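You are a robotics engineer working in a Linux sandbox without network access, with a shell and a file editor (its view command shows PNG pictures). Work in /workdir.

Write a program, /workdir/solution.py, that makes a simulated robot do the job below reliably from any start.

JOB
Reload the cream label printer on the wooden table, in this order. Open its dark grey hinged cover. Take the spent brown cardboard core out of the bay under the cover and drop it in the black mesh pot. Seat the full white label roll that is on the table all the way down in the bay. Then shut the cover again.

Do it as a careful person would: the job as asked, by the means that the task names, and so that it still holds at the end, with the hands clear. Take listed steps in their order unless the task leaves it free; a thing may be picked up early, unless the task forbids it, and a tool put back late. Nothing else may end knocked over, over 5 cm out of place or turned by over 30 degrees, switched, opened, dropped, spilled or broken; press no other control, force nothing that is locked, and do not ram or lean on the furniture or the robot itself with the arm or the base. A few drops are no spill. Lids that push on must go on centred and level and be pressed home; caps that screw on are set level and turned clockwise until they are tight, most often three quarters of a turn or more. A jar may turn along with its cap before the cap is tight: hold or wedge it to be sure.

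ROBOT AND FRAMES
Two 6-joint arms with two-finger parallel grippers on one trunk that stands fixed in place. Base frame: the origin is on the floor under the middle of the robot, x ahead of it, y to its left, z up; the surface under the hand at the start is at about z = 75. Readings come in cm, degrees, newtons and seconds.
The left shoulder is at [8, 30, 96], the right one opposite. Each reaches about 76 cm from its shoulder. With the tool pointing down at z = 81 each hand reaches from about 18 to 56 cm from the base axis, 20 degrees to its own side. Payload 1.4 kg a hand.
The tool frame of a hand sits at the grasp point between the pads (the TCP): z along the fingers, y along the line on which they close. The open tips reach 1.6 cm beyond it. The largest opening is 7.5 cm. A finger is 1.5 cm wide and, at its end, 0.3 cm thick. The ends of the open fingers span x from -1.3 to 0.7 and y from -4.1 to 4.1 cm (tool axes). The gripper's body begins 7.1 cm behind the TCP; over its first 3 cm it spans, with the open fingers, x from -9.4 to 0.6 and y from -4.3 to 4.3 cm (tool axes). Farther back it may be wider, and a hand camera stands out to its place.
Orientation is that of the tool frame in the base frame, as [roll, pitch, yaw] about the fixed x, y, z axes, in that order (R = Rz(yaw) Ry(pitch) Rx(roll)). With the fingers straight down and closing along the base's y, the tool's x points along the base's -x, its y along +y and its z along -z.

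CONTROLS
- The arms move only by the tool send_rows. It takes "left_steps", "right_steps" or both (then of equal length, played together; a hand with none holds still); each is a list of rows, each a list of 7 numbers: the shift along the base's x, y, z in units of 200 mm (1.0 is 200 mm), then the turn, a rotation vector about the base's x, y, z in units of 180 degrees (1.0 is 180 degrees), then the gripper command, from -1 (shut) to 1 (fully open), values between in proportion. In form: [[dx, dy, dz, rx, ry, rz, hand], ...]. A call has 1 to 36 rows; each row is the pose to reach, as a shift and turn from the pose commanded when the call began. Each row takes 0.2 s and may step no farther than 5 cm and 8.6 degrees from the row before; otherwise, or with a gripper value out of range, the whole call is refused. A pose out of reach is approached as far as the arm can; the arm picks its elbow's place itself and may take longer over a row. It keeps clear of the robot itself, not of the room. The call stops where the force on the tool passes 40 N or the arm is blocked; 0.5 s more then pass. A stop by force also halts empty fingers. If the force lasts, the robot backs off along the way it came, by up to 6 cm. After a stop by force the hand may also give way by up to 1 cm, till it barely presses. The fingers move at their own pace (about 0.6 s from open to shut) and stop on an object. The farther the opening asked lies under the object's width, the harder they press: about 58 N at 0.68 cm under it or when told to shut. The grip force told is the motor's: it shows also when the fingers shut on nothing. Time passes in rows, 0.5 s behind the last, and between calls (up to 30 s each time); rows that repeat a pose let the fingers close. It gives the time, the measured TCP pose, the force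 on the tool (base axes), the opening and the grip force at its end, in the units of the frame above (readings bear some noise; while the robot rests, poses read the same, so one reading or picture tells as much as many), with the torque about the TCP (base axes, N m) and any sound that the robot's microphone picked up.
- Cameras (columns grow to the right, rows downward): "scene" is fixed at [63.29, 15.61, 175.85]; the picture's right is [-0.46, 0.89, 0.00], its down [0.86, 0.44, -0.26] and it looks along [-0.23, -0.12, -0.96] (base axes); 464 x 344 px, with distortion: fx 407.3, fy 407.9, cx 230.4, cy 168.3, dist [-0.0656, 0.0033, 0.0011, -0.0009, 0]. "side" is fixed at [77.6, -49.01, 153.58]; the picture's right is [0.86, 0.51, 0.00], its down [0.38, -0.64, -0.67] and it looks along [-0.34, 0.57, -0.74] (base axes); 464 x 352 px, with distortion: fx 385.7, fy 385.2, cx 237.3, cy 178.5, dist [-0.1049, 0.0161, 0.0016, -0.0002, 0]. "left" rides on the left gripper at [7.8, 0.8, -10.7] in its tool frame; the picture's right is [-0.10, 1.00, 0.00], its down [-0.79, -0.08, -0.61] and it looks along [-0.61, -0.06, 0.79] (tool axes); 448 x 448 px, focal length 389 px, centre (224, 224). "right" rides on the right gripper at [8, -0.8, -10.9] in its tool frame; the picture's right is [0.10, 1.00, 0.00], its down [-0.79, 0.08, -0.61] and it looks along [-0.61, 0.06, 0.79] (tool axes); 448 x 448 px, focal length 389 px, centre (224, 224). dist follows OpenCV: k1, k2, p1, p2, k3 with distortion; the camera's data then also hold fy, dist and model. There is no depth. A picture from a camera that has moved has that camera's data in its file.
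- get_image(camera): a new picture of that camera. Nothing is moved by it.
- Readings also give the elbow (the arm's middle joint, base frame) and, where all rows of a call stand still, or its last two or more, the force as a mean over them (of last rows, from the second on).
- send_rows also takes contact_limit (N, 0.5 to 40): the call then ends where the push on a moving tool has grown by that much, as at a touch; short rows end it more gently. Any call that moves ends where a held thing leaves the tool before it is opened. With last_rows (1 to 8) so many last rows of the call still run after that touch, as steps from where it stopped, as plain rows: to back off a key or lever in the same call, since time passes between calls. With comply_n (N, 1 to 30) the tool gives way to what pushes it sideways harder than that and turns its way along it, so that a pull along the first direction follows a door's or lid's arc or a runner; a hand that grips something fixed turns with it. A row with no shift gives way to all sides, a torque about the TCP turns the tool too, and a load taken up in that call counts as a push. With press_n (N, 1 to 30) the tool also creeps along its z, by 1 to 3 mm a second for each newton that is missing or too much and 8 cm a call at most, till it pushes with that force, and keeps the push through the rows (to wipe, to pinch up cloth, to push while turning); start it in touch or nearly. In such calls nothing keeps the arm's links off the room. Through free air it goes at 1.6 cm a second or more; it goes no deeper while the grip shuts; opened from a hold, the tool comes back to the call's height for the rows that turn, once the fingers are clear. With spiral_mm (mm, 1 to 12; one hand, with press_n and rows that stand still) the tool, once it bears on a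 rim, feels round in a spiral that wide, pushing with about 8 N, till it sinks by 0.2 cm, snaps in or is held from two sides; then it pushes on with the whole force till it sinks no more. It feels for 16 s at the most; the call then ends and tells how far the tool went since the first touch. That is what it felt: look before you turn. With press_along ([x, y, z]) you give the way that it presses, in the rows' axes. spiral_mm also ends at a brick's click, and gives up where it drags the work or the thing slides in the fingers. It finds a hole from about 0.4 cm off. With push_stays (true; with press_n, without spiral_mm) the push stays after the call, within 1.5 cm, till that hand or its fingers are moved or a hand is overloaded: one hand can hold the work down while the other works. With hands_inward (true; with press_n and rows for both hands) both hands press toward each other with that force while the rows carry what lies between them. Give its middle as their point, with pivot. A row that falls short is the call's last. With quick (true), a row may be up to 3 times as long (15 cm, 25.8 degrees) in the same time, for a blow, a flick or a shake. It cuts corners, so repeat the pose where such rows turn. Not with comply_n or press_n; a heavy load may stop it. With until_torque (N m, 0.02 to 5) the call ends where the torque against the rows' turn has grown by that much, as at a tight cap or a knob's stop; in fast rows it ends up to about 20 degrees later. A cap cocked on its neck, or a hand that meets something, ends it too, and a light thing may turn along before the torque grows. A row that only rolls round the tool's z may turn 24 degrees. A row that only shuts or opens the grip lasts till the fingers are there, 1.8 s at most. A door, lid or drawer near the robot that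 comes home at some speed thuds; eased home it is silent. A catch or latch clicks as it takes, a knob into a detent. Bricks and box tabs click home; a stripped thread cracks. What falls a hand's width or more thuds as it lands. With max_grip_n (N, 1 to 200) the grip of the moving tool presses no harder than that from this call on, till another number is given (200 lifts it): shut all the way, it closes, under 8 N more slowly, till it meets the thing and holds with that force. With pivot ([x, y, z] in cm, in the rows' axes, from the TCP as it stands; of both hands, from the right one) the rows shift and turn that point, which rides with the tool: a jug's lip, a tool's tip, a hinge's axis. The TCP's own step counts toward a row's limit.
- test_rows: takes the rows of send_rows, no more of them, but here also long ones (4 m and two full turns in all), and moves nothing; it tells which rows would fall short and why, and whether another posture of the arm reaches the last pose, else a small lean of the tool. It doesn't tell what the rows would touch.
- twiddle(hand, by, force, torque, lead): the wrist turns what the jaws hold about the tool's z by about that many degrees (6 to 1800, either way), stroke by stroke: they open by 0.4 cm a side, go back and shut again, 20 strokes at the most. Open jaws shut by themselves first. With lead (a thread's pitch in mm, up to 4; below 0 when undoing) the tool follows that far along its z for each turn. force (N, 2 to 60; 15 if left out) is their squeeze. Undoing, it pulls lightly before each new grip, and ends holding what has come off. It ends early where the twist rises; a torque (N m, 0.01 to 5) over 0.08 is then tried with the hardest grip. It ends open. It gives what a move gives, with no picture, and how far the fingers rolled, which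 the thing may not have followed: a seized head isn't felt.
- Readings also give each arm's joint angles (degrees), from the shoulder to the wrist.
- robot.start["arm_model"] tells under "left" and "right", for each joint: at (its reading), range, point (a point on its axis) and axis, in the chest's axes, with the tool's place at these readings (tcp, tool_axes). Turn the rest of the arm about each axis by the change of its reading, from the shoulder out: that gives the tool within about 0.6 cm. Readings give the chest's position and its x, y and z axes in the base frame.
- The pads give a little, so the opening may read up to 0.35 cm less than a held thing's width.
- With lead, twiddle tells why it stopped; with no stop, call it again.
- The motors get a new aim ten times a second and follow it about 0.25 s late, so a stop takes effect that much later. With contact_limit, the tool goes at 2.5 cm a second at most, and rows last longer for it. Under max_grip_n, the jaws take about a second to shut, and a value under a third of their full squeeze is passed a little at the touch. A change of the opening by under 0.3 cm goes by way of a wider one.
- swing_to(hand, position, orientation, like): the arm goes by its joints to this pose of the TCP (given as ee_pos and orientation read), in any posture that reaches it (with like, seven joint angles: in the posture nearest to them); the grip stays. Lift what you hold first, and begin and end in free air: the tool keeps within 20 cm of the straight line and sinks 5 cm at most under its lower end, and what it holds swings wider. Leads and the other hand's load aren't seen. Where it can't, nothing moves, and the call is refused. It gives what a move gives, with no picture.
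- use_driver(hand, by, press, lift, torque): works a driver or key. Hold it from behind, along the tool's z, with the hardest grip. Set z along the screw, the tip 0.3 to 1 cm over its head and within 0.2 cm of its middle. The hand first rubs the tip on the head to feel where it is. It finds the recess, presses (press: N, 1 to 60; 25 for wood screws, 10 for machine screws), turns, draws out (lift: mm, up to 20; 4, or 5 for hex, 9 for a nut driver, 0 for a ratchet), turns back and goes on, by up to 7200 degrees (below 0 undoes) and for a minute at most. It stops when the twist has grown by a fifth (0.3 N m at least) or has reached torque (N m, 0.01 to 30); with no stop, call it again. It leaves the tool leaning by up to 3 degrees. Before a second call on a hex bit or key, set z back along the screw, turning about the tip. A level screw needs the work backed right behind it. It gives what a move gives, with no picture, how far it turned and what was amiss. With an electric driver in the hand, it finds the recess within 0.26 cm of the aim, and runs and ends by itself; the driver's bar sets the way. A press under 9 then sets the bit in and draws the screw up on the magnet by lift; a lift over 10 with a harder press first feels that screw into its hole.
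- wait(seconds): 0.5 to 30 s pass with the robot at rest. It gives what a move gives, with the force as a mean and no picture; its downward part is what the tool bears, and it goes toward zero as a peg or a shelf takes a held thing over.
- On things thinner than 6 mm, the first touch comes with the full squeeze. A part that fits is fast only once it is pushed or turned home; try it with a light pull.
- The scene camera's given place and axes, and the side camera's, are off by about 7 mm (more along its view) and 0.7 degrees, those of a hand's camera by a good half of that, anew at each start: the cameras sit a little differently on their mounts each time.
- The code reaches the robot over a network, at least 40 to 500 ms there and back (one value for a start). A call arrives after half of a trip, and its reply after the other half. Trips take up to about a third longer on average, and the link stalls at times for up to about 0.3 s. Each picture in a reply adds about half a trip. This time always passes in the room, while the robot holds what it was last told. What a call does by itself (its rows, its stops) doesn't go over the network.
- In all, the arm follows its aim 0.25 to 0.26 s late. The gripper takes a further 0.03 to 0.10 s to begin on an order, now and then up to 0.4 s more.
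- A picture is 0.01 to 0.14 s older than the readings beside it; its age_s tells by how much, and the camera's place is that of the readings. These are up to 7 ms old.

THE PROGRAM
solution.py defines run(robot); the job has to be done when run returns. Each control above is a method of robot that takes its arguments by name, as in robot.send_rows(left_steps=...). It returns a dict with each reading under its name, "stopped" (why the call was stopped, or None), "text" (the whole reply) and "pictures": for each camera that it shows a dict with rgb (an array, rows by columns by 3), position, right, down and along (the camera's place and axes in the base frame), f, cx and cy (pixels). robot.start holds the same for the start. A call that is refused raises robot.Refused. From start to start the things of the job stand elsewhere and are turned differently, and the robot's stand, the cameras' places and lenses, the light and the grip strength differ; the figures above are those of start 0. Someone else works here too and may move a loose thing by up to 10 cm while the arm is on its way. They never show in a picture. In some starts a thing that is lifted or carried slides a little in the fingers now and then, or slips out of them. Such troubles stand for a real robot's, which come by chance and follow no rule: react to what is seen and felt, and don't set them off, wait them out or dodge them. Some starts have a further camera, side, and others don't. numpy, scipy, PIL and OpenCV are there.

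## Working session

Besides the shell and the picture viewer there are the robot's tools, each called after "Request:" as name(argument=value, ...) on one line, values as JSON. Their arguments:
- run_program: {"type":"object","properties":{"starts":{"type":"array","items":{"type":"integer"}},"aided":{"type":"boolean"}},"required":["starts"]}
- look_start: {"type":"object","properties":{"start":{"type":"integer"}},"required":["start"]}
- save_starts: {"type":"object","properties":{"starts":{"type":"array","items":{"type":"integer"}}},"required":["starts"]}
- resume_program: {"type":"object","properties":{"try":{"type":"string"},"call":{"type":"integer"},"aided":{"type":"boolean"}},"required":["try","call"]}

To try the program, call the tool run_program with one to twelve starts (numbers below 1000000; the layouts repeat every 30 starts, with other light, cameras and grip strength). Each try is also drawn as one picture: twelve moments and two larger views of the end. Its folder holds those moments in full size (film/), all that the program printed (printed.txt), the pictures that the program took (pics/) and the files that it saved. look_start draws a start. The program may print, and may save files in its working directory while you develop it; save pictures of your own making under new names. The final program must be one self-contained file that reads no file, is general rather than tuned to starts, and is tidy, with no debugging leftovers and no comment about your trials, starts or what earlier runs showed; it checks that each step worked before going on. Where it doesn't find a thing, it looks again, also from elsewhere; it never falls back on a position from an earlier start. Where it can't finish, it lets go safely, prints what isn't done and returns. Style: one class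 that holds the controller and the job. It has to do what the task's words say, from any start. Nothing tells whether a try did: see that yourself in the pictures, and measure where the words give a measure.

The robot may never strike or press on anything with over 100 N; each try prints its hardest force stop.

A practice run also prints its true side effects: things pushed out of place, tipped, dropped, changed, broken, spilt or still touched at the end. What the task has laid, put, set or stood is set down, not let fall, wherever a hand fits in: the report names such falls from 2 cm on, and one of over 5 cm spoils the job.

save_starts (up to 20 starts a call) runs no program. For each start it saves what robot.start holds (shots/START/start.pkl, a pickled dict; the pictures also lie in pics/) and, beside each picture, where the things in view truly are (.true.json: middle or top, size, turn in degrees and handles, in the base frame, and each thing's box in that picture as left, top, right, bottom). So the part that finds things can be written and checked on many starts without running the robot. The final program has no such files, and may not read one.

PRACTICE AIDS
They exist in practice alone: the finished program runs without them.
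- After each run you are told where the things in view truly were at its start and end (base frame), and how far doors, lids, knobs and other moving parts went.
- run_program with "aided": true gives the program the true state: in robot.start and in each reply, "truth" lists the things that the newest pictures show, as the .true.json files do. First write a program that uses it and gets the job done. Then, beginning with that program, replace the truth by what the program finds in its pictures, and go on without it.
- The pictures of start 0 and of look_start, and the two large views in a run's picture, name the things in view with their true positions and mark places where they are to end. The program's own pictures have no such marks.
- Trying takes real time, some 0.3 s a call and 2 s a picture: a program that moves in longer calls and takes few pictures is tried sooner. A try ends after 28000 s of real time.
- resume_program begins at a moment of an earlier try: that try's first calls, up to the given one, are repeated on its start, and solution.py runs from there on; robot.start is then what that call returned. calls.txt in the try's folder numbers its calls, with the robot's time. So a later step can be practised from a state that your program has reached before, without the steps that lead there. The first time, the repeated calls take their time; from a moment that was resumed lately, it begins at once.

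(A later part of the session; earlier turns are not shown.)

Request:
run_program(starts=[102,103,131,135,151,136,128,107,142,149,130,4520])

```text
start 102: the program ran to its end; ended at 210 s after 124 calls; force stops 0; side effects: none; picture: runs/018_start102/film.png
truly, at the start (base frame, cm): label printer lid middle [53.1, -2.0, 85.9], turned to -0.0 degrees (shut 0.0, open 105.0); pen pot middle [51.5, -26.1, 79.9], turned -170.0 degrees; label roll middle [53.1, 14.5, 79.0], turned -78.0 degrees; packing tape roll middle [49.9, 36.1, 81.0], turned -89.0 degrees; free end of the packing tape roll middle [49.8, 42.0, 79.1], turned to 0.0 degrees (shut -10.0, open 178.0); printer power switch middle [43.4, -6.4, 85.6], turned to 12.0 degrees (shut -12.0, open 12.0); print button middle [43.4, 2.2, 85.6], slid to -0.0 (shut 0.0, open 0.3); label printer middle [45.2, -2.0, 80.2], turned -90.0 degrees; label printer cord middle [68.3, -14.9, 78.5]; small flat box lid middle [76.3, 53.1, 78.4], turned to -0.0 degrees (shut 0.0, open 170.0); flat adapter box lid middle [83.7, 26.6, 79.8], turned to -0.0 degrees (shut 0.0, open 170.0)
truly, at the end (base frame, cm): label printer lid middle [53.1, -2.0, 85.9], turned to -0.0 degrees (shut 0.0, open 105.0); spent label core middle [52.3, -26.1, 79.4], turned -103.0 degrees; pen pot middle [51.5, -26.1, 79.9], turned -170.0 degrees; label roll middle [53.5, -2.0, 81.0], turned -118.0 degrees; packing tape roll middle [49.9, 36.1, 81.0], turned -89.0 degrees; free end of the full spare tape roll middle [32.4, 79.0, 98.4], turned to 0.0 degrees (shut -10.0, open 178.0); full spare tape roll middle [31.0, 85.0, 98.4], turned -90.0 degrees; twelve volt two amp adapter box middle [10.0, 86.0,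 98.4], turned -87.0 degrees
truly, parts that move: label printer lid turns from 0 (shut) to 105 (open) degrees: -0 at the start, -0 to 105 on the way, -0 at the end; free end of the packing tape roll turns from -10 (shut) to 178 (open) degrees: 0 at the start, 0 to 0 on the way, 0 at the end; printer power switch turns from -12 (shut) to 12 (open) degrees: 12 at the start, 12 to 12 on the way, 12 at the end; print button slides from 0 (shut) to 3 (open) mm: -0 at the start, -0 to -0 on the way, -0 at the end; small flat box lid turns from 0 (shut) to 170 (open) degrees: -0 at the start, -0 to -0 on the way, -0 at the end; flat adapter box lid turns from 0 (shut) to 170 (open) degrees: -0 at the start, -0 to -0 on the way, -0 at the end; free end of the full spare tape roll turns from -10 (shut) to 178 (open) degrees: 0 at the start, 0 to 0 on the way, 0 at the end; gashed adapter box lid turns from 0 (shut) to 170 (open) degrees: -0 at the start, -0 to -0 on the way, -0 at the end
The core is in the pot, the roll is seated and the cover is shut.

start 103: the program ran to its end; ended at 219 s after 119 calls; force stops 0; side effects: none; picture: runs/018_start103/film.png
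truly, at the start (base frame, cm): label printer lid middle [48.1, 8.0, 85.9], turned to -0.0 degrees (shut 0.0, open 105.0); pen pot middle [36.5, -15.1, 79.9], turned 74.0 degrees; label roll middle [39.6, 29.3, 79.0], turned -169.0 degrees; packing tape roll middle [44.9, 46.1, 81.0], turned -89.0 degrees; print button middle [38.4, 12.2, 85.6], slid to -0.0 (shut 0.0, open 0.3); label printer middle [40.2, 8.0, 80.2], turned -90.0 degrees; printer power switch middle [38.4, 3.6, 85.6], turned to 12.0 degrees (shut -12.0, open 12.0); label printer cord middle [63.3, -4.9, 78.5]; gashed adapter box lid middle [78.6, 24.9, 79.8], turned to -0.0 degrees (shut 0.0, open 170.0); flat adapter box lid middle [78.7, 36.6, 79.8], turned to -0.0 degrees (shut 0.0, open 170.0); gashed adapter box middle [78.6, 24.5, 77.4], turned -92.0 degrees; flat adapter box middle [78.7, 36.2, 77.4], turned -92.0 degrees; long box lid middle [79.6, 50.4, 82.9], turned to -0.0 degrees (shut 0.0, open 170.0)
truly, at the end (base frame, cm): label printer lid middle [48.1, 8.0, 85.9], turned to -0.0 degrees (shut 0.0, open 105.0); spent label core middle [37.1, -14.8, 79.4], turned -115.0 degrees; pen pot middle [36.5, -15.1, 79.9], turned 74.0 degrees; label roll middle [48.2, 7.8, 81.0], turned 133.0 degrees; packing tape roll middle [44.9, 46.1, 81.0], turned -89.0 degrees; print button middle [38.4, 12.2, 85.6], slid to -0.0 (shut 0.0, open 0.3)
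truly, parts that move: label printer lid turns from 0 (shut) to 105 (open) degrees: -0 at the start, -0 to 105 on the way, -0 at the end; print button slides from 0 (shut) to 3 (open) mm: -0 at the start, -0 to -0 on the way, -0 at the end; printer power switch turns from -12 (shut) to 12 (open) degrees: 12 at the start, 12 to 12 on the way, 12 at the end; gashed adapter box lid turns from 0 (shut) to 170 (open) degrees: -0 at the start, -0 to -0 on the way, -0 at the end; flat adapter box lid turns from 0 (shut) to 170 (open) degrees: -0 at the start, -0 to -0 on the way, -0 at the end; long box lid turns from 0 (shut) to 170 (open) degrees: -0 at the start, -0 to -0 on the way, -0 at the end
The core is in the pot, the roll is seated and the cover is shut.

start 131: the program ran to its end; ended at 221 s after 127 calls; force stops 0; side effects: none; picture: runs/018_start131/film.png
truly, at the start (base frame, cm): label printer lid middle [53.1, -2.0, 85.9], turned to -0.0 degrees (shut 0.0, open 105.0); pen pot middle [43.4, -35.2, 79.9], turned 166.0 degrees; label roll middle [45.9, 13.1, 79.0], turned 51.0 degrees; packing tape roll middle [49.9, 36.1, 81.0], turned -89.0 degrees; free end of the packing tape roll middle [49.8, 42.0, 79.1], turned to 0.0 degrees (shut -10.0, open 178.0); printer power switch middle [43.4, -6.4, 85.6], turned to 12.0 degrees (shut -12.0, open 12.0); print button middle [43.4, 2.2, 85.6], slid to -0.0 (shut 0.0, open 0.3); label printer middle [45.2, -2.0, 80.2], turned -90.0 degrees; label printer cord middle [68.3, -14.9, 78.5]; small flat box lid middle [76.3, 53.1, 78.4], turned to -0.0 degrees (shut 0.0, open 170.0)
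truly, at the end (base frame, cm): label printer lid middle [53.1, -2.0, 85.9], turned to -0.0 degrees (shut 0.0, open 105.0); spent label core middle [44.0, -35.3, 79.4], turned -119.0 degrees; pen pot middle [43.4, -35.2, 79.9], turned 166.0 degrees; label roll middle [53.4, -2.2, 81.0], turned 14.0 degrees; free end of the full spare tape roll middle [32.4, 79.0, 98.4], turned to 0.0 degrees (shut -10.0, open 178.0); packing tape roll middle [49.9, 36.1, 81.0], turned -89.0 degrees; full spare tape roll middle [31.0, 85.0, 98.4], turned -90.0 degrees; twelve volt two amp adapter box middle [10.0, 86.0, 98.4], turned -87.0 degrees; twelve volt two amp adapter box lid middle [10.0, 86.4, 100.8], turned to -0.0 degrees (shut 0.0, open 170.0)
truly, parts that move: label printer lid turns from 0 (shut) to 105 (open) degrees: -0 at the start, -0 to 105 on the way, -0 at the end; free end of the packing tape roll turns from -10 (shut) to 178 (open) degrees: 0 at the start, 0 to 0 on the way, 0 at the end; printer power switch turns from -12 (shut) to 12 (open) degrees: 12 at the start, 12 to 12 on the way, 12 at the end; print button slides from 0 (shut) to 3 (open) mm: -0 at the start, -0 to -0 on the way, -0 at the end; small flat box lid turns from 0 (shut) to 170 (open) degrees: -0 at the start, -0 to -0 on the way, -0 at the end; free end of the full spare tape roll turns from -10 (shut) to 178 (open) degrees: 0 at the start, 0 to 0 on the way, 0 at the end; twelve volt two amp adapter box lid turns from 0 (shut) to 170 (open) degrees: -0 at the start, -0 to -0 on the way, -0 at the end; gashed adapter box lid turns from 0 (shut) to 170 (open) degrees: -0 at the start, -0 to -0 on the way, -0 at the end
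The core is in the pot, the roll is seated and the cover is shut.

start 135: the program ran to its end; ended at 233 s after 122 calls; force stops 0; side effects: none; picture: runs/018_start135/film.png
truly, at the start (base frame, cm): label printer lid middle [48.1, 8.0, 85.9], turned to -0.0 degrees (shut 0.0, open 105.0); pen pot middle [44.4, -11.9, 79.9], turned -119.0 degrees; label roll middle [49.9, 27.1, 79.0], turned 18.0 degrees; print button middle [38.4, 12.2, 85.6], slid to -0.0 (shut 0.0, open 0.3); packing tape roll middle [44.9, 46.1, 81.0], turned -89.0 degrees; label printer middle [40.2, 8.0, 80.2], turned -90.0 degrees; printer power switch middle [38.4, 3.6, 85.6], turned to 12.0 degrees (shut -12.0, open 12.0); label printer cord middle [63.3, -4.9, 78.5]; gashed adapter box lid middle [78.6, 24.9, 79.8], turned to -0.0 degrees (shut 0.0, open 170.0); flat adapter box lid middle [78.7, 36.6, 79.8], turned to -0.0 degrees (shut 0.0, open 170.0); gashed adapter box middle [78.6, 24.5, 77.4], turned -92.0 degrees; flat adapter box middle [78.7, 36.2, 77.4], turned -92.0 degrees
truly, at the end (base frame, cm): label printer lid middle [48.1, 8.0, 85.9], turned to -0.0 degrees (shut 0.0, open 105.0); spent label core middle [44.7, -11.8, 79.4], turned -121.0 degrees; pen pot middle [44.4, -11.9, 79.9], turned -119.0 degrees; label roll middle [48.3, 7.8, 81.0], turned -34.0 degrees; packing tape roll middle [44.9, 46.1, 81.0], turned -89.0 degrees; print button middle [38.4, 12.2, 85.6], slid to -0.0 (shut 0.0, open 0.3); free end of the full spare tape roll middle [27.4, 89.0, 98.4], turned to 0.0 degrees (shut -10.0, open 178.0)
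truly, parts that move: label printer lid turns from 0 (shut) to 105 (open) degrees: -0 at the start, -0 to 105 on the way, -0 at the end; print button slides from 0 (shut) to 3 (open) mm: -0 at the start, -0 to -0 on the way, -0 at the end; printer power switch turns from -12 (shut) to 12 (open) degrees: 12 at the start, 12 to 12 on the way, 12 at the end; gashed adapter box lid turns from 0 (shut) to 170 (open) degrees: -0 at the start, -0 to -0 on the way, -0 at the end; flat adapter box lid turns from 0 (shut) to 170 (open) degrees: -0 at the start, -0 to -0 on the way, -0 at the end; free end of the full spare tape roll turns from -10 (shut) to 178 (open) degrees: 0 at the start, 0 to 0 on the way, 0 at the end; long box lid turns from 0 (shut) to 170 (open) degrees: -0 at the start, -0 to -0 on the way, -0 at the end
The core is in the pot, the roll is seated and the cover is shut.

start 151: the program ran to its end; ended at 225 s after 119 calls; force stops 0; side effects: none; picture: runs/018_start151/film.png
truly, at the start (base frame, cm): label printer lid middle [53.1, 8.0, 85.9], turned to -0.0 degrees (shut 0.0, open 105.0); pen pot middle [58.0, -11.6, 79.9], turned 152.0 degrees; label roll middle [41.2, 36.8, 79.0], turned 7.0 degrees; print button middle [43.4, 12.2, 85.6], slid to -0.0 (shut 0.0, open 0.3); packing tape roll middle [49.9, 46.1, 81.0], turned -89.0 degrees; label printer middle [45.2, 8.0, 80.2], turned -90.0 degrees; printer power switch middle [43.4, 3.6, 85.6], turned to 12.0 degrees (shut -12.0, open 12.0); label printer cord middle [68.3, -4.9, 78.5]; gashed adapter box lid middle [83.6, 24.9, 79.8], turned to -0.0 degrees (shut 0.0, open 170.0)
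truly, at the end (base frame, cm): label printer lid middle [53.1, 8.0, 85.9], turned to -0.0 degrees (shut 0.0, open 105.0); spent label core middle [58.4, -11.6, 79.4], turned -124.0 degrees; pen pot middle [58.0, -11.6, 79.9], turned 152.0 degrees; label roll middle [53.3, 8.0, 81.0], turned -61.0 degrees; packing tape roll middle [49.9, 46.1, 81.0], turned -89.0 degrees; print button middle [43.4, 12.2, 85.6], slid to -0.0 (shut 0.0, open 0.3); free end of the full spare tape roll middle [32.4, 89.0, 98.4], turned to 0.0 degrees (shut -10.0, open 178.0)
truly, parts that move: label printer lid turns from 0 (shut) to 105 (open) degrees: -0 at the start, -0 to 105 on the way, -0 at the end; print button slides from 0 (shut) to 3 (open) mm: -0 at the start, -0 to -0 on the way, -0 at the end; printer power switch turns from -12 (shut) to 12 (open) degrees: 12 at the start, 12 to 12 on the way, 12 at the end; gashed adapter box lid turns from 0 (shut) to 170 (open) degrees: -0 at the start, -0 to -0 on the way, -0 at the end; free end of the full spare tape roll turns from -10 (shut) to 178 (open) degrees: 0 at the start, 0 to 0 on the way, 0 at the end; flat adapter box lid turns from 0 (shut) to 170 (open) degrees: -0 at the start, -0 to -0 on the way, -0 at the end; free end of the packing tape roll turns from -10 (shut) to 178 (open) degrees: 0 at the start, 0 to 0 on the way, 0 at the end; small flat box lid turns from 0 (shut) to 170 (open) degrees: -0 at the start, -0 to -0 on the way, -0 at the end
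The core is in the pot, the roll is seated and the cover is shut.

start 136: the program ran to its end; ended at 209 s after 119 calls; force stops 0; side effects: none; picture: runs/018_start136/film.png
truly, at the start (base frame, cm): label printer lid middle [48.1, 3.0, 85.9], turned to -0.0 degrees (shut 0.0, open 105.0); pen pot middle [43.6, -31.5, 79.9], turned 155.0 degrees; label roll middle [51.3, 25.5, 79.0], turned -1.0 degrees; packing tape roll middle [44.9, 41.1, 81.0], turned -89.0 degrees; print button middle [38.4, 7.2, 85.6], slid to -0.0 (shut 0.0, open 0.3); label printer middle [40.2, 3.0, 80.2], turned -90.0 degrees; printer power switch middle [38.4, -1.4, 85.6], turned to 12.0 degrees (shut -12.0, open 12.0); label printer cord middle [63.3, -9.9, 78.5]; flat adapter box lid middle [78.7, 31.6, 79.8], turned to -0.0 degrees (shut 0.0, open 170.0); flat adapter box middle [78.7, 31.2, 77.4], turned -92.0 degrees; gashed adapter box lid middle [78.6, 19.9, 79.8], turned to -0.0 degrees (shut 0.0, open 170.0); gashed adapter box middle [78.6, 19.5, 77.4], turned -92.0 degrees; long box lid middle [79.6, 45.4, 82.9], turned to -0.0 degrees (shut 0.0, open 170.0); small flat box lid middle [71.3, 58.1, 78.4], turned to -0.0 degrees (shut 0.0, open 170.0); label printer plug middle [74.7, -4.9, 77.1], turned -86.0 degrees; long box middle [79.6, 45.7, 78.9], turned -95.0 degrees
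truly, at the end (base frame, cm): label printer lid middle [48.1, 3.0, 85.9], turned to -0.0 degrees (shut 0.0, open 105.0); spent label core middle [44.3, -31.6, 79.4], turned -125.0 degrees; pen pot middle [43.6, -31.5, 79.9], turned 155.0 degrees; label roll middle [48.4, 2.8, 81.0], turned -48.0 degrees; packing tape roll middle [44.9, 41.1, 81.0], turned -89.0 degrees; free end of the full spare tape roll middle [27.4, 84.0, 98.4], turned to 0.0 degrees (shut -10.0, open 178.0); full spare tape roll middle [26.0, 90.0, 98.4], turned -90.0 degrees; print button middle [38.4, 7.2, 85.6], slid to -0.0 (shut 0.0, open 0.3)
truly, parts that move: label printer lid turns from 0 (shut) to 105 (open) degrees: -0 at the start, -0 to 101.9 on the way, -0 at the end; print button slides from 0 (shut) to 3 (open) mm: -0 at the start, -0 to -0 on the way, -0 at the end; printer power switch turns from -12 (shut) to 12 (open) degrees: 12 at the start, 12 to 12 on the way, 12 at the end; flat adapter box lid turns from 0 (shut) to 170 (open) degrees: -0 at the start, -0 to -0 on the way, -0 at the end; gashed adapter box lid turns from 0 (shut) to 170 (open) degrees: -0 at the start, -0 to -0 on the way, -0 at the end; long box lid turns from 0 (shut) to 170 (open) degrees: -0 at the start, -0 to -0 on the way, -0 at the end; small flat box lid turns from 0 (shut) to 170 (open) degrees: -0 at the start, -0 to -0 on the way, -0 at the end; free end of the full spare tape roll turns from -10 (shut) to 178 (open) degrees: 0 at the start, 0 to 0 on the way, 0 at the end
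The core is in the pot, the roll is seated and the cover is shut.

start 128: the program ran to its end; ended at 224 s after 134 calls; force stops 0; side effects: none; picture: runs/018_start128/film.png
truly, at the start (base frame, cm): label printer lid middle [53.1, -2.0, 85.9], turned to -0.0 degrees (shut 0.0, open 105.0); pen pot middle [51.1, -20.9, 79.9], turned -1.0 degrees; label roll middle [47.2, 14.5, 79.0], turned 74.0 degrees; packing tape roll middle [49.9, 36.1, 81.0], turned -89.0 degrees; free end of the packing tape roll middle [49.8, 42.0, 79.1], turned to 0.0 degrees (shut -10.0, open 178.0); printer power switch middle [43.4, -6.4, 85.6], turned to 12.0 degrees (shut -12.0, open 12.0); print button middle [43.4, 2.2, 85.6], slid to -0.0 (shut 0.0, open 0.3); label printer middle [45.2, -2.0, 80.2], turned -90.0 degrees; label printer cord middle [68.3, -14.9, 78.5]; small flat box lid middle [76.3, 53.1, 78.4], turned to -0.0 degrees (shut 0.0, open 170.0); flat adapter box lid middle [83.7, 26.6, 79.8], turned to -0.0 degrees (shut 0.0, open 170.0)
truly, at the end (base frame, cm): label printer lid middle [53.1, -2.0, 85.9], turned to -0.0 degrees (shut 0.0, open 105.0); spent label core middle [51.7, -21.0, 79.4], turned -103.0 degrees; pen pot middle [51.1, -20.9, 79.9], turned -1.0 degrees; label roll middle [53.3, -1.9, 81.0], turned 40.0 degrees; free end of the full spare tape roll middle [32.4, 79.0, 98.4], turned to 0.0 degrees (shut -10.0, open 178.0); packing tape roll middle [49.9, 36.1, 81.0], turned -89.0 degrees; full spare tape roll middle [31.0, 85.0, 98.4], turned -90.0 degrees; twelve volt two amp adapter box middle [10.0, 86.0, 98.4], turned -87.0 degrees
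truly, parts that move: label printer lid turns from 0 (shut) to 105 (open) degrees: -0 at the start, -0 to 104.7 on the way, -0 at the end; free end of the packing tape roll turns from -10 (shut) to 178 (open) degrees: 0 at the start, 0 to 0 on the way, 0 at the end; printer power switch turns from -12 (shut) to 12 (open) degrees: 12 at the start, 12 to 12 on the way, 12 at the end; print button slides from 0 (shut) to 3 (open) mm: -0 at the start, -0 to -0 on the way, -0 at the end; small flat box lid turns from 0 (shut) to 170 (open) degrees: -0 at the start, -0 to -0 on the way, -0 at the end; flat adapter box lid turns from 0 (shut) to 170 (open) degrees: -0 at the start, -0 to -0 on the way, -0 at the end; free end of the full spare tape roll turns from -10 (shut) to 178 (open) degrees: 0 at the start, 0 to 0 on the way, 0 at the end; gashed adapter box lid turns from 0 (shut) to 170 (open) degrees: -0 at the start, -0 to -0 on the way, -0 at the end
c25 trouble: the cover is not open
The core is in the pot, the roll is seated and the cover is shut.

start 107: the program ran to its end; ended at 203 s after 126 calls; force stops 0; side effects: none; picture: runs/018_start107/film.png
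truly, at the start (base frame, cm): label printer lid middle [53.1, 8.0, 85.9], turned to -0.0 degrees (shut 0.0, open 105.0); pen pot middle [49.1, -22.7, 79.9], turned -114.0 degrees; label roll middle [42.0, 27.2, 79.0], turned 105.0 degrees; print button middle [43.4, 12.2, 85.6], slid to -0.0 (shut 0.0, open 0.3); packing tape roll middle [49.9, 46.1, 81.0], turned -89.0 degrees; label printer middle [45.2, 8.0, 80.2], turned -90.0 degrees; printer power switch middle [43.4, 3.6, 85.6], turned to 12.0 degrees (shut -12.0, open 12.0); label printer cord middle [68.3, -4.9, 78.5]
truly, at the end (base frame, cm): label printer lid middle [53.1, 8.0, 85.9], turned to -0.0 degrees (shut 0.0, open 105.0); spent label core middle [49.3, -22.7, 79.4], turned -132.0 degrees; pen pot middle [49.1, -22.7, 79.9], turned -114.0 degrees; label roll middle [53.1, 8.1, 81.0], turned 58.0 degrees; packing tape roll middle [49.9, 46.1, 81.0], turned -89.0 degrees; print button middle [43.4, 12.2, 85.6], slid to -0.0 (shut 0.0, open 0.3)
truly, parts that move: label printer lid turns from 0 (shut) to 105 (open) degrees: -0 at the start, -0 to 100.6 on the way, -0 at the end; print button slides from 0 (shut) to 3 (open) mm: -0 at the start, -0 to -0 on the way, -0 at the end; printer power switch turns from -12 (shut) to 12 (open) degrees: 12 at the start, 12 to 12 on the way, 12 at the end; gashed adapter box lid turns from 0 (shut) to 170 (open) degrees: -0 at the start, -0 to -0 on the way, -0 at the end; flat adapter box lid turns from 0 (shut) to 170 (open) degrees: -0 at the start, -0 to -0 on the way, -0 at the end; long box lid turns from 0 (shut) to 170 (open) degrees: -0 at the start, -0 to -0 on the way, -0 at the end
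The core is in the pot, the roll is seated and the cover is shut.

start 142: the program ran to its end; ended at 199 s after 126 calls; force stops 0; side effects: none; picture: runs/018_start142/film.png
truly, at the start (base frame, cm): label printer lid middle [58.1, -2.0, 85.9], turned to -0.0 degrees (shut 0.0, open 105.0); pen pot middle [55.0, -18.8, 79.9], turned -103.0 degrees; label roll middle [53.8, 21.6, 79.0], turned 46.0 degrees; packing tape roll middle [54.9, 36.1, 81.0], turned -89.0 degrees; printer power switch middle [48.4, -6.4, 85.6], turned to 12.0 degrees (shut -12.0, open 12.0); print button middle [48.4, 2.2, 85.6], slid to -0.0 (shut 0.0, open 0.3); label printer middle [50.2, -2.0, 80.2], turned -90.0 degrees; label printer cord middle [73.3, -14.9, 78.5]
truly, at the end (base frame, cm): label printer lid middle [58.1, -2.0, 85.9], turned to -0.0 degrees (shut 0.0, open 105.0); spent label core middle [55.8, -18.7, 79.4], turned -96.0 degrees; pen pot middle [55.0, -18.8, 79.9], turned -103.0 degrees; label roll middle [58.3, -2.1, 81.0], turned 2.0 degrees; packing tape roll middle [54.9, 36.1, 81.0], turned -89.0 degrees
truly, parts that move: label printer lid turns from 0 (shut) to 105 (open) degrees: -0 at the start, -0 to 104.3 on the way, -0 at the end; printer power switch turns from -12 (shut) to 12 (open) degrees: 12 at the start, 12 to 12 on the way, 12 at the end; print button slides from 0 (shut) to 3 (open) mm: -0 at the start, -0 to -0 on the way, -0 at the end; gashed adapter box lid turns from 0 (shut) to 170 (open) degrees: -0 at the start, -0 to -0 on the way, -0 at the end; flat adapter box lid turns from 0 (shut) to 170 (open) degrees: -0 at the start, -0 to -0 on the way, -0 at the end; long box lid turns from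 0 (shut) to 170 (open) degrees: -0 at the start, -0 to -0 on the way, -0 at the end; small flat box lid turns from 0 (shut) to 170 (open) degrees: -0 at the start, -0 to -0 on the way, -0 at the end
The core is in the pot, the roll is seated and the cover is shut.

start 149: the program ran to its end; ended at 326 s after 163 calls; force stops 0; side effects: none; picture: runs/018_start149/film.png
truly, at the start (base frame, cm): label printer lid middle [58.1, -2.0, 85.9], turned to -0.0 degrees (shut 0.0, open 105.0); pen pot middle [47.8, -29.4, 79.9], turned 131.0 degrees; label roll middle [45.2, 15.5, 79.0], turned -126.0 degrees; packing tape roll middle [54.9, 36.1, 81.0], turned -89.0 degrees; printer power switch middle [48.4, -6.4, 85.6], turned to 12.0 degrees (shut -12.0, open 12.0); print button middle [48.4, 2.2, 85.6], slid to -0.0 (shut 0.0, open 0.3); label printer middle [50.2, -2.0, 80.2], turned -90.0 degrees; label printer cord middle [73.3, -14.9, 78.5]
truly, at the end (base frame, cm): label printer lid middle [58.3, -2.1, 85.9], turned to -0.0 degrees (shut 0.0, open 105.0); spent label core middle [48.1, -29.5, 79.4], turned -142.0 degrees; pen pot middle [47.8, -29.4, 79.9], turned 131.0 degrees; label roll middle [58.1, -1.5, 81.0], turned -157.0 degrees; free end of the full spare tape roll middle [37.4, 79.0, 98.4], turned to 0.0 degrees (shut -10.0, open 178.0); packing tape roll middle [54.9, 36.1, 81.0], turned -89.0 degrees; twelve volt two amp adapter box middle [15.0, 86.0, 98.4], turned -87.0 degrees; full spare tape roll middle [36.0, 85.0, 98.4], turned -90.0 degrees; twelve volt two amp adapter box lid middle [15.0, 86.4, 100.8], turned to -0.0 degrees (shut 0.0, open 170.0)
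truly, parts that move: label printer lid turns from 0 (shut) to 105 (open) degrees: -0 at the start, -0 to 105 on the way, -0 at the end; printer power switch turns from -12 (shut) to 12 (open) degrees: 12 at the start, 12 to 12 on the way, 12 at the end; print button slides from 0 (shut) to 3 (open) mm: -0 at the start, -0 to -0 on the way, -0 at the end; free end of the full spare tape roll turns from -10 (shut) to 178 (open) degrees: 0 at the start, 0 to 0 on the way, 0 at the end; twelve volt two amp adapter box lid turns from 0 (shut) to 170 (open) degrees: -0 at the start, -0 to -0 on the way, -0 at the end; gashed adapter box lid turns from 0 (shut) to 170 (open) degrees: -0 at the start, -0 to -0 on the way, -0 at the end; flat adapter box lid turns from 0 (shut) to 170 (open) degrees: -0 at the start, -0 to -0 on the way, -0 at the end; long box lid turns from 0 (shut) to 170 (open) degrees: -0 at the start, -0 to -0 on the way, -0 at the end
c22 trouble: the cover is not open
c45 trouble: the fingers missed the cover's tab
The core is in the pot, the roll is seated and the cover is shut.

start 130: the program ran to its end; ended at 217 s after 128 calls; force stops 0; side effects: none; picture: runs/018_start130/film.png
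truly, at the start (base frame, cm): label printer lid middle [58.1, -2.0, 85.9], turned to -0.0 degrees (shut 0.0, open 105.0); pen pot middle [53.3, -17.4, 79.9], turned -13.0 degrees; label roll middle [62.8, 18.3, 79.0], turned -89.0 degrees; packing tape roll middle [54.9, 36.1, 81.0], turned -89.0 degrees; printer power switch middle [48.4, -6.4, 85.6], turned to 12.0 degrees (shut -12.0, open 12.0); print button middle [48.4, 2.2, 85.6], slid to -0.0 (shut 0.0, open 0.3); label printer middle [50.2, -2.0, 80.2], turned -90.0 degrees; label printer cord middle [73.3, -14.9, 78.5]
truly, at the end (base frame, cm): label printer lid middle [58.1, -2.0, 85.9], turned to -0.0 degrees (shut 0.0, open 105.0); spent label core middle [53.9, -17.3, 79.4], turned -120.0 degrees; pen pot middle [53.3, -17.4, 79.9], turned -13.0 degrees; label roll middle [58.2, -1.8, 81.0], turned -126.0 degrees; free end of the full spare tape roll middle [37.4, 79.0, 98.4], turned to 0.0 degrees (shut -10.0, open 178.0); packing tape roll middle [54.9, 36.1, 81.0], turned -89.0 degrees; full spare tape roll middle [36.0, 85.0, 98.4], turned -90.0 degrees
truly, parts that move: label printer lid turns from 0 (shut) to 105 (open) degrees: -0 at the start, -0 to 105 on the way, -0 at the end; printer power switch turns from -12 (shut) to 12 (open) degrees: 12 at the start, 12 to 12 on the way, 12 at the end; print button slides from 0 (shut) to 3 (open) mm: -0 at the start, -0 to -0 on the way, -0 at the end; free end of the full spare tape roll turns from -10 (shut) to 178 (open) degrees: 0 at the start, 0 to 0 on the way, 0 at the end; gashed adapter box lid turns from 0 (shut) to 170 (open) degrees: -0 at the start, -0 to -0 on the way, -0 at the end; flat adapter box lid turns from 0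 (shut) to 170 (open) degrees: -0 at the start, -0 to -0 on the way, -0 at the end; long box lid turns from 0 (shut) to 170 (open) degrees: -0 at the start, -0 to -0 on the way, -0 at the end
The core is in the pot, the roll is seated and the cover is shut.

start 4520: the program ran to its end; ended at 227 s after 121 calls; force stops 0; side effects: none; picture: runs/018_start4520/film.png
truly, at the start (base frame, cm): label printer lid middle [53.1, 3.0, 85.9], turned to -0.0 degrees (shut 0.0, open 105.0); pen pot middle [49.7, -30.0, 79.9], turned -160.0 degrees; label roll middle [50.7, 18.8, 79.0], turned 180.0 degrees; packing tape roll middle [49.9, 41.1, 81.0], turned -89.0 degrees; print button middle [43.4, 7.2, 85.6], slid to -0.0 (shut 0.0, open 0.3); printer power switch middle [43.4, -1.4, 85.6], turned to 12.0 degrees (shut -12.0, open 12.0); label printer middle [45.2, 3.0, 80.2], turned -90.0 degrees; label printer cord middle [68.3, -9.9, 78.5]; flat adapter box lid middle [83.7, 31.6, 79.8], turned to -0.0 degrees (shut 0.0, open 170.0)
truly, at the end (base frame, cm): label printer lid middle [53.1, 3.0, 85.9], turned to -0.0 degrees (shut 0.0, open 105.0); spent label core middle [50.3, -30.1, 79.4], turned -135.0 degrees; pen pot middle [49.7, -30.0, 79.9], turned -160.0 degrees; label roll middle [53.1, 2.8, 81.0], turned 139.0 degrees; packing tape roll middle [49.9, 41.1, 81.0], turned -89.0 degrees; free end of the full spare tape roll middle [32.4, 84.0, 98.4], turned to 0.0 degrees (shut -10.0, open 178.0)
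truly, parts that move: label printer lid turns from 0 (shut) to 105 (open) degrees: -0 at the start, -0 to 102.1 on the way, -0 at the end; print button slides from 0 (shut) to 3 (open) mm: -0 at the start, -0 to -0 on the way, -0 at the end; printer power switch turns from -12 (shut) to 12 (open) degrees: 12 at the start, 12 to 12 on the way, 12 at the end; flat adapter box lid turns from 0 (shut) to 170 (open) degrees: -0 at the start, -0 to -0 on the way, -0 at the end; free end of the full spare tape roll turns from -10 (shut) to 178 (open) degrees: 0 at the start, 0 to 0 on the way, 0 at the end; gashed adapter box lid turns from 0 (shut) to 170 (open) degrees: -0 at the start, -0 to -0 on the way, -0 at the end; long box lid turns from 0 (shut) to 170 (open) degrees: -0 at the start, -0 to -0 on the way, -0 at the end
The core is in the pot, the roll is seated and the cover is shut.
```

```bash
cd /workdir/dev; python3 summ2.py ../runs/018_*; sed -n 1,75p ../runs/018_start149/log.txt | cut -c1-200
```

```text
../runs/018_start102 maxF (9.9, '24', 'open_cover/lift_cover') low
    o2.73
    o7.25
../runs/018_start103 maxF (9.9, '37', 'sight_printer/travel') low 29able:0.35
    o2.75
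    o7.24
../runs/018_start107 maxF (9.6, '99', 'seat_roll/settle') low
    o2.77
    o7.22
../runs/018_start128 maxF (14.2, '21', 'open_cover/lift_cover') low 6prin:0.65 7prin:0.67 8prin:0.53 12prin:0.64 13prin:0.65 14prin:0.50
    TROUBLE the cover is not open
    o2.78
    o7.25
../runs/018_start130 maxF (12.5, '102', 'seat_roll/settle') low
    o2.84
    o7.09
../runs/018_start131 maxF (15.6, '99', 'seat_roll/settle') low 9able:0.69
    o2.79
    o7.16
../runs/018_start135 maxF (10.8, '97', 'seat_roll/settle') low
    o2.77
    o7.19
../runs/018_start136 maxF (7.9, '86', 'lift/travel') low 9able:0.53
    o2.83
    o7.18
../runs/018_start142 maxF (15.6, '107', 'seat_roll/settle') low 18prin:0.61
    o2.74
    o2.7
    o7.14
../runs/018_start149 maxF (17.7, '36', 'lift_cover/settle') low 6prin:0.65 18prin:0.69 19prin:0.46 20prin:0.44
    TROUBLE the cover is not open
    TROUBLE the fingers missed the cover's tab
    o2.82
    o7.12
../runs/018_start151 maxF (11.3, '66', 'drop_core/let_go') low
    o2.69
    o7.17
../runs/018_start4520 maxF (10.4, '30', 'push_cover_open/travel') low 10able:0.50
    o2.81
    o7.25
c1 t3.5 l park/travel n12 [23.83, 46.85, 100.67] [179.6, 19.8, -137.1] F [3.1, 0.2, 2.1] o 7.5 0.0 q4 110.7 lag [0. 0. 0.]
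c2 t6.9 r park/travel n12 [23.75, -46.71, 100.68] [-179.7, 19.9, 137.0] F [-1.5, 0.4, -2.0] o 7.5 0.1 q4 111.0 lag [0. 0. 0.]
c3 image scene
c4 image side
  fit001 find_printer seen 1.00 n 225 cov 1.00 x [58.35 -0.29 74.86  0.92] dx [ 0.05  0.41 -0.14  0.92]
  fit002 find_printer seen 1.00 n 226 cov 1.00 x [58.72 -2.92 76.11 -0.09] dx [ 0.42 -0.72  1.11 -0.09]
c5 t11.0 l park/travel n4 [23.88, 46.87, 100.67] [179.6, 19.9, -137.1] F [1.3, 1.5, 2.3] o 7.5 0.0 q4 110.7 lag [0. 0. 0.]
c6 t16.5 l sight_printer/travel n23 [46.1, -1.62, 98.36] [-179.2, 33.9, -178.8] F [-5.0, 6.0, -3.8] o 7.5 0.1 q4 54.0 lag [0. 0. 0.]
c7 image left
  fit003 look_at_printer seen 0.99 n 280 cov 1.00 x [ 0.27  0.86 -0.49  2.4   1.59 -1.   -0.04] dx [ 0.27  0.86 -0.49  2.4   1.59 -1.   -0.04]
c8 t19.3 l lift_cover/set_opening n2 [46.13, -1.67, 97.92] [-179.3, 34.0, -179.1] F [2.3, -2.1, 0.5] o 6.59 0.0 q4 55.0 lag [0. 0. 0.]
c9 t21.2 l sight_printer/travel n5 [52.03, -2.61, 91.73] [-176.5, 38.7, -176.6] F [-1.8, 0.5, 1.2] o 6.59 0.0 q4 57.8 lag [0. 0. 0.]
c10 image left
  fit004 look_at_printer seen 0.92 n 187 cov 0.94 x [ 0.13  0.78 -0.54  2.33  2.03 -1.36  0.04] dx [-0.13 -0.08 -0.04 -0.06  0.44 -0.37  0.08]
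c11 t23.6 l lift_cover/settle n3 [52.21, -2.61, 90.2] [-176.1, 39.1, -176.2] F [0.2, -0.3, 2.0] o 6.59 0.0 q4 61.2 lag [0. 0. 0.]
c12 t24.9 l lift_cover/settle n2 [52.2, -2.56, 89.59] [-176.2, 39.0, -176.2] F [-0.6, -1.1, 2.9] o 6.59 0.2 q4 62.3 lag [ 0.06  0.13 -0.54]
c13 image left
  fit005 look_at_printer seen 0.91 n 193 cov 0.96 x [ 0.08  0.78 -0.54  2.46  1.75 -1.54 -0.06] dx [-0.05 -0.   -0.01  0.12 -0.27 -0.18 -0.1 ]
c14 t27.5 l lift_cover/settle n3 [52.37, -2.62, 89.06] [-176.0, 39.2, -176.0] F [-0.9, -0.8, 1.3] o 6.59 0.0 q4 62.8 lag [ 0.06  0.13 -0.54]
c15 t28.8 l lift_cover/settle n2 [52.33, -2.46, 88.63] [-176.2, 39.0, -176.0] F [-0.6, -0.2, 0.6] o 6.59 0.1 q4 63.7 lag [ 0.05  0.27 -0.76]
c16 t31.7 l lift_cover/grip n3 [52.41, -2.44, 88.59] [-176.1, 39.2, -176.0] F [-3.3, 2.1, 0.4] o 4.38 10.4 q4 64.0 lag [ 0.05  0.27 -0.76]
c17 t33.2 l lift_cover/grip n3 [52.41, -2.44, 88.59] [-176.1, 39.2, -176.0] F [-2.7, 2.4, -0.1] o 4.38 10.0 q4 64.0 lag [ 0.05  0.27 -0.76]
c18 t37.4 l open_cover/lift_cover n16 [54.97, -2.34, 95.01] [-177.7, 46.1, -177.0] F [-5.6, 5.3, -2.6] o 4.4 11.0 q4 52.3 lag [0.  0.  0.8]
c19 t38.9 l lift_cover/set_opening n2 [55.91, -2.62, 96.19] [-176.5, 49.3, -175.8] F [5.5, -4.4, 0.6] o 6.59 0.1 q4 52.2 lag [0.  0.  0.8]
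  GAP True lift_cover start -0.09 min -0.09 end 0.65 solid,pose,point (np.int64(0), np.int64(0), np.int64(12))
c20 t40.4 l lift_cover/travel n3 [55.59, -2.67, 97.42] [-176.4, 50.5, -175.6] F [8.3, -6.4, 1.6] o 6.59 0.0 q4 52.6 lag [0. 0. 0.]
  GAP True sight_printer start 0.34 min 0.34 end 7.24 solid,pose,point (np.int64(1), np.int64(0), np.int64(0))
c21 t42.4 l sight_printer/travel n5 [47.08, -2.23, 98.75] [-178.1, 37.5, -176.8] F [3.3, -2.2, 0.0] o 6.59 0.0 q4 54.4 lag [0. 0. 0.]
c22 image left
  fit006 look_at_printer seen 0.65 n 337 cov 0.56 x [-0.22  1.01 -0.9   2.34 -0.65 -1.43 32.48] dx [-0.31  0.23 -0.36 -0.12 -2.41  0.11 -7.52]
  fit007 look_at_printer seen 0.71 n 199 cov 0.70 x [ 0.27  0.94 -0.65  2.34  2.5  -1.52  1.25] dx [ 0.19  0.16 -0.11 -0.11  0.75  0.02  1.25]
TROUBLE the cover is not open
c23 t46.0 l back_off/travel n6 [44.41, -2.4, 102.23] [-178.2, 39.0, -177.0] F [2.4, -1.8, 0.1] o 6.59 0.1 q4 53.9 lag [0. 0. 0.]
c24 t47.5 l back_off/set_opening n2 [44.37, -2.31, 102.22] [-178.2, 39.0, -177.0] F [5.0, -5.0, 2.3] o 7.5 0.1 q4 54.3 lag [0. 0. 0.]
c25 t52.0 l park/travel n18 [23.46, 45.87, 101.25] [-176.7, 20.5, -134.1] F [-0.4, -3.3, -2.5] o 7.5 0.0 q4 111.5 lag [0. 0. 0.]
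c26 image scene
c27 image side
  fit008 find_printer seen 0.87 n 226 cov 0.63 x [58.72 -1.6  75.28  0.89] dx [0.42 0.1  0.28 0.89]
  fit009 find_printer seen 0.83 n 226 cov 0.49 x [58.66 -1.8  75.46  0.58] dx [-0.14  0.4   0.46  0.58]
c28 t59.6 l sight_printer/travel n23 [45.98, -2.68, 99.04] [-176.1, 35.6, -175.2] F [-5.5, 5.5, -3.8] o 7.5 0.2 q4 54.4 lag [0. 0. 0.]
c29 image left
  fit010 look_at_printer seen 0.74 n 207 cov 0.71 x [ 0.61  0.83 -0.43  2.06  2.67 -1.14  1.83] dx [ 0.34 -0.11  0.23 -0.28  0.17  0.38  0.57]
c30 t61.9 l lift_cover/set_opening n2 [46.0, -2.75, 99.04] [-176.2, 35.6, -175.4] F [-4.6, 5.1, -2.9] o 6.59 0.0 q4 54.1 lag [0. 0. 0.]
c31 t63.8 l sight_printer/travel n5 [51.64, -2.62, 91.49] [-177.2, 38.3, -176.2] F [-5.9, 4.6, -1.6] o 6.59 0.0 q4 57.7 lag [0. 0. 0.]
c32 image left
  fit011 look_at_printer seen 0.73 n 207 cov 0.71 x [ 0.04  0.64 -0.44  2.33 -0.86 -1.1   1.92] dx [-0.57 -0.19 -0.02  0.27 -3.53  0.03  0.09]
c33 t66.2 l lift_cover/settle n3 [51.82, -2.51, 90.26] [-177.6, 35.4, -177.0] F [-6.9, 3.0, 1.3] o 6.59 0.4 q4 53.9 lag [0. 0. 0.]
c34 t67.5 l lift_cover/settle n2 [51.51, -2.46, 89.72] [-178.1, 34.0, -177.6] F [-11.4, 5.1, 1.5] o 6.59 0.2 q4 53.3 lag [ 0.51  0.06 -0.64]
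c35 t68.8 l lift_cover/settle n2 [51.08, -2.39, 88.92] [-179.3, 31.6, -178.7] F [-13.4, 6.5, 1.5] o 6.59 0.5 q4 50.3 lag [ 1.25  0.09 -0.89]
c36 t70.1 l lift_cover/settle n2 [51.05, -2.38, 88.92] [-179.9, 30.6, -179.0] F [-16.4, 6.6, 0.5] o 6.59 0.1 q4 47.2 lag [ 1.5   0.06 -0.57]
c37 t71.4 l lift_cover/settle n2 [51.15, -2.37, 89.18] [-179.8, 30.7, -178.9] F [-12.7, 5.2, 1.5] o 6.59 0.3 q4 46.4 lag [ 1.5   0.02 -0.25]
c38 image left
  fit012 look_at_printer seen 0.74 n 196 cov 0.69 x [-0.    0.56 -0.34  2.23 -0.81 -1.1   1.86] dx [-0.05 -0.08  0.1  -0.11  0.05  0.   -0.06]
c39 t73.8 l lift_cover/settle n3 [51.16, -2.37, 89.15] [-179.8, 30.7, -178.9] F [-8.0, 0.2, 4.6] o 6.59 0.1 q4 46.3 lag [ 1.5  -0.03 -0.1 ]
c40 t75.1 l lift_cover/settle n2 [50.76, -2.37, 88.3] [-179.8, 29.5, -179.3] F [-12.9, 3.6, 3.0] o 6.59 0.0 q4 47.8 lag [ 1.5  -0.02 -0.5 ]
c41 t76.4 l lift_cover/settle n2 [50.76, -2.37, 88.32] [-179.8, 29.6, -179.3] F [-10.7, 2.5, 2.8] o 6.59 0.6 q4 47.8 lag [ 1.5   0.   -0.29]
c42 t77.7 l lift_cover/settle n2 [50.76, -2.37, 88.32] [-179.8, 29.5, -179.3] F [-13.9, 5.0, 1.4] o 6.59 0.1 q4 47.8 lag [ 1.5   0.02 -0.1 ]
c43 t79.0 l lift_cover/settle n2 [50.83, -2.38, 88.5] [-179.7, 29.7, -179.2] F [-13.9, 6.3, 1.6] o 6.59 0.5 q4 47.5 lag [1.5  0.03 0.09]
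c44 t84.9 l lift_cover/grip n3 [50.8, -0.79, 87.77] [176.8, 28.2, 179.3] F [-6.3, 2.0, 2.7] o 0.0 33.9 q4 47.4 lag [1.5  0.05 0.16]
c45 t86.4 l lift_cover/grip n3 [50.8, -0.79, 87.77] [176.8, 28.2, 179.3] F [-6.5, 0.8, 2.7] o 0.0 33.7 q4 47.4 lag [1.5  0.05 0.16]
TROUBLE the fingers missed the cover's tab
  GAP True back_off start -0.50 min -0.50 end 3.28 solid,pose,point (np.int64(2), np.int64(0), np.int64(12))
c46 t89.0 l back_off/travel n8 [48.36, -1.13, 91.14] [176.1, 30.3, 178.4] F [3.5, -2.6, -0.1] o 0.0 34.1 q4 53.8 lag [0. 0. 0.]
c47 t90.7 l back_off/set_opening n2 [48.33, -1.12, 91.29] [176.2, 30.3, 178.6] F [1.6, -0.9, -0.8] o 7.42 0.1 q4 53.8 lag [0. 0. 0.]
c48 t95.6 l park/travel n20 [23.66, 46.38, 100.95] [-179.4, 18.2, -135.5] F [1.0, 0.7, 0.5] o 7.42 0.1 q4 109.5 lag [0. 0. 0.]
c49 image scene
c50 image side
  fit013 find_printer seen 0.99 n 226 cov 0.98 x [58.8  -1.78 74.95  0.49] dx [-0.    0.42 -0.05  0.49]
  fit014 find_printer seen 0.87 n 228 cov 0.63 x [58.95 -1.92 75.27  0.11] dx [-0.35  0.28  0.27  0.11]
c51 t103.4 l sight_printer/travel n23 [46.48, -2.43, 98.79] [-176.2, 35.3, -176.3] F [-3.5, 4.2, -0.8] o 7.42 0.0 q4 54.3 lag [0. 0. 0.]
c52 image left
  fit015 look_at_printer seen 0.81 n 303 cov 0.85 x [ 0.44  0.71 -0.42  2.33  2.06 -0.87 16.78] dx [ 0.44  0.15 -0.08  0.1   2.86  0.23 14.93]
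c53 t105.9 l lift_cover/set_opening n2 [46.47, -2.41, 98.73] [-176.5, 35.1, -176.4] F [-4.7, 5.6, -2.5] o 6.62 0.0 q4 53.9 lag [0. 0. 0.]
c54 t107.8 l sight_printer/travel n5 [52.86, -2.64, 95.08] [-175.9, 44.9, -176.2] F [-3.2, 1.5, 1.3] o 6.62 0.0 q4 59.6 lag [0. 0. 0.]
c55 image left
```

```bash
cd /workdir/dev; sed -n 20,62p ../runs/018_start128/log.txt | cut -c1-200
```

```text
c16 image left
  fit005 look_at_printer seen 0.90 n 199 cov 0.94 x [-0.56  0.41 -0.22  0.27  1.18 -0.22 -0.08] dx [-0.06 -0.   -0.01  0.23  0.1   0.15 -0.06]
c17 t24.9 l lift_cover/settle n3 [47.55, -2.31, 89.03] [-179.0, 29.4, -179.5] F [-0.1, 0.0, 1.1] o 6.6 0.0 q4 62.0 lag [ 0.17  0.25 -0.22]
c18 t25.9 l lift_cover/settle n2 [47.47, -2.25, 88.52] [-179.1, 29.3, -179.5] F [-0.4, -0.7, 2.0] o 6.6 0.1 q4 63.0 lag [ 0.09  0.28 -0.59]
c19 t28.7 l lift_cover/grip n3 [47.57, -2.29, 88.34] [-179.0, 29.5, -179.6] F [1.7, -1.9, 1.6] o 4.39 10.8 q4 63.6 lag [ 0.09  0.28 -0.59]
c20 t29.9 l lift_cover/grip n3 [47.57, -2.29, 88.34] [-179.0, 29.5, -179.6] F [2.2, -1.5, 2.2] o 4.39 10.8 q4 63.6 lag [ 0.09  0.28 -0.59]
c21 t33.8 l open_cover/lift_cover n16 [50.27, -2.34, 95.1] [179.8, 37.6, 179.4] F [-7.9, 8.9, -7.7] o 4.39 11.4 q4 52.2 lag [0.  0.  0.8]
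c22 t35.0 l lift_cover/set_opening n2 [50.77, -2.23, 95.58] [179.6, 39.1, 179.6] F [1.4, 0.4, -1.7] o 6.6 0.0 q4 51.8 lag [0.  0.  0.8]
  GAP True lift_cover start -0.67 min -0.67 end 0.72 solid,pose,point (np.int64(0), np.int64(0), np.int64(12))
c23 t36.2 l lift_cover/travel n3 [50.26, -2.17, 96.86] [179.1, 41.1, 179.3] F [4.1, -3.3, 0.8] o 6.6 0.1 q4 54.4 lag [0. 0. 0.]
  GAP True sight_printer start 0.04 min 0.04 end 7.24 solid,pose,point (np.int64(0), np.int64(0), np.int64(12))
c24 t37.8 l sight_printer/travel n5 [42.23, -2.04, 98.45] [179.0, 28.9, 179.5] F [0.7, 0.7, -1.8] o 6.6 0.1 q4 53.8 lag [0. 0. 0.]
c25 image left
  fit006 look_at_printer seen 0.65 n 316 cov 0.92 x [ 0.5   0.61  0.36  0.39  6.06 -0.38 35.94] dx [ 1.06  0.2   0.58  0.13  4.88 -0.16 -4.06]
  fit007 look_at_printer seen 0.67 n 252 cov 0.63 x [0.86 0.25 0.13 1.37 7.72 1.12 1.18] dx [ 1.42 -0.15  0.35  1.1   6.54  1.34  1.18]
  fit008 look_at_printer seen 0.53 n 379 cov 0.03 x [ -0.29   0.54  -0.1    0.4    1.86   0.07 102.43] dx [ 0.28  0.13  0.12  0.14  0.68  0.28 -0.57]
  fit009 look_at_printer seen 0.79 n 249 cov 0.72 x [-0.29  0.51 -0.22  0.4   1.63  0.01  2.54] dx [  0.27   0.1    0.     0.13   0.45   0.22 -17.46]
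TROUBLE the cover is not open
c26 t41.5 l back_off/travel n6 [40.1, -2.38, 102.31] [179.0, 33.5, 179.3] F [2.8, -4.1, 0.8] o 6.6 0.1 q4 54.5 lag [0. 0. 0.]
c27 t43.1 l back_off/set_opening n2 [40.16, -2.33, 102.26] [179.0, 33.5, 179.4] F [-0.7, -0.5, -0.5] o 7.49 0.1 q4 54.5 lag [0. 0. 0.]
c28 t47.4 l park/travel n18 [23.96, 46.16, 100.79] [-178.8, 20.8, -136.6] F [-1.2, -1.9, -2.2] o 7.49 0.2 q4 111.9 lag [0. 0. 0.]
c29 image scene
c30 image side
  fit010 find_printer seen 0.91 n 251 cov 0.76 x [53.02 -1.93 75.83 -0.54] dx [ 0.22 -0.23  0.83 -0.54]
  fit011 find_printer seen 0.80 n 243 cov 0.45 x [53.04 -1.89 75.48  0.7 ] dx [0.24 0.31 0.48 0.7 ]
c31 t53.9 l sight_printer/travel n22 [40.91, -2.29, 98.71] [-179.0, 26.8, -179.2] F [-3.5, 4.8, -1.0] o 7.49 0.2 q4 55.8 lag [0. 0. 0.]
c32 image left
  fit012 look_at_printer seen 0.64 n 287 cov 0.61 x [0.9  0.4  0.28 0.48 7.13 0.49 1.  ] dx [ 1.19 -0.11  0.51  0.08  5.49  0.49 -1.54]
  fit013 look_at_printer seen 0.65 n 287 cov 0.61 x [0.9  0.4  0.28 0.48 7.13 0.5  1.  ] dx [ 1.19 -0.11  0.5   0.08  5.49  0.49  1.  ]
  fit014 look_at_printer seen 0.50 n 444 cov 0.05 x [ -0.18   0.47  -0.06   0.25   1.73   0.24 106.66] dx [ 0.11 -0.04  0.16 -0.15  0.1   0.23  3.66]
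  fit015 look_at_printer seen 0.76 n 356 cov 0.57 x [-0.27  0.52 -0.15 -0.    1.15  0.34 35.04] dx [ 0.02  0.01  0.08 -0.4  -0.48  0.34 15.04]
c33 t56.8 l push_cover_open/set_opening n2 [40.92, -2.32, 98.66] [-179.1, 26.6, -179.2] F [-3.7, 3.8, -2.0] o 0.34 0.1 q4 55.3 lag [0. 0. 0.]
c34 t58.6 l push_cover_open/travel n6 [44.64, -2.77, 93.03] [-178.3, 54.6, -178.8] F [-1.2, -0.9, 2.1] o 0.34 0.1 q4 95.9 lag [0. 0. 0.]
c35 t59.6 l push_cover_open/settle n2 [44.64, -2.76, 93.02] [-178.3, 54.5, -178.8] F [-1.9, 0.1, 2.8] o 0.34 0.0 q4 95.9 lag [0. 0. 0.]
c36 t60.6 l push_cover_open/settle n2 [44.68, -2.33, 91.9] [-179.3, 54.0, -179.4] F [-0.8, 0.4, 1.1] o 0.34 0.1 q4 97.3 lag [ 0.03  0.23 -0.7 ]
c37 t66.2 l open_cover/push_cover_open n25 [59.45, -2.19, 97.14] [-179.9, 58.7, 179.8] F [-4.6, 2.4, -1.3] o 0.34 0.1 q4 56.5 lag [ 0.03  0.23 -0.7 ]
c38 t67.4 l push_cover_open/settle n3 [60.21, -2.5, 97.42] [-178.9, 61.3, -179.5] F [1.7, -1.9, 1.0] o 0.34 0.0 q4 57.5 lag [ 0.03  0.23 -0.7 ]
c39 t68.5 l push_cover_open/settle n2 [60.25, -2.39, 97.39] [-179.0, 61.3, -179.6] F [-6.8, 4.3, -1.5] o 0.34 0.1 q4 57.5 lag [ 0.18  0.29 -0.57]
c40 t69.5 l push_cover_open/settle n2 [60.46, -2.3, 97.58] [-178.9, 61.5, -179.4] F [-5.8, 5.3, -1.3] o 0.34 0.0 q4 56.8 lag [ 0.3   0.27 -0.41]
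  GAP True push_cover_open start -0.73 min -0.73 end 3.63 solid,pose,point (np.int64(0), np.int64(0), np.int64(1))
c41 t70.7 l push_cover_open/travel n3 [56.15, -2.47, 96.54] [179.4, 57.0, 179.1] F [4.9, -4.0, -0.1] o 0.34 0.1 q4 65.6 lag [0. 0. 0.]
c42 t72.5 l push_cover_open/set_opening n2 [56.16, -2.47, 96.5] [179.3, 57.0, 179.0] F [-1.6, 1.8, -1.5] o 7.49 0.1 q4 65.6 lag [0. 0. 0.]
c43 t74.5 l sight_printer/travel n7 [45.05, 3.66, 95.83] [179.4, 31.0, 154.7] F [5.0, -3.3, 1.6] o 7.49 0.1 q4 80.5 lag [0. 0. 0.]
```

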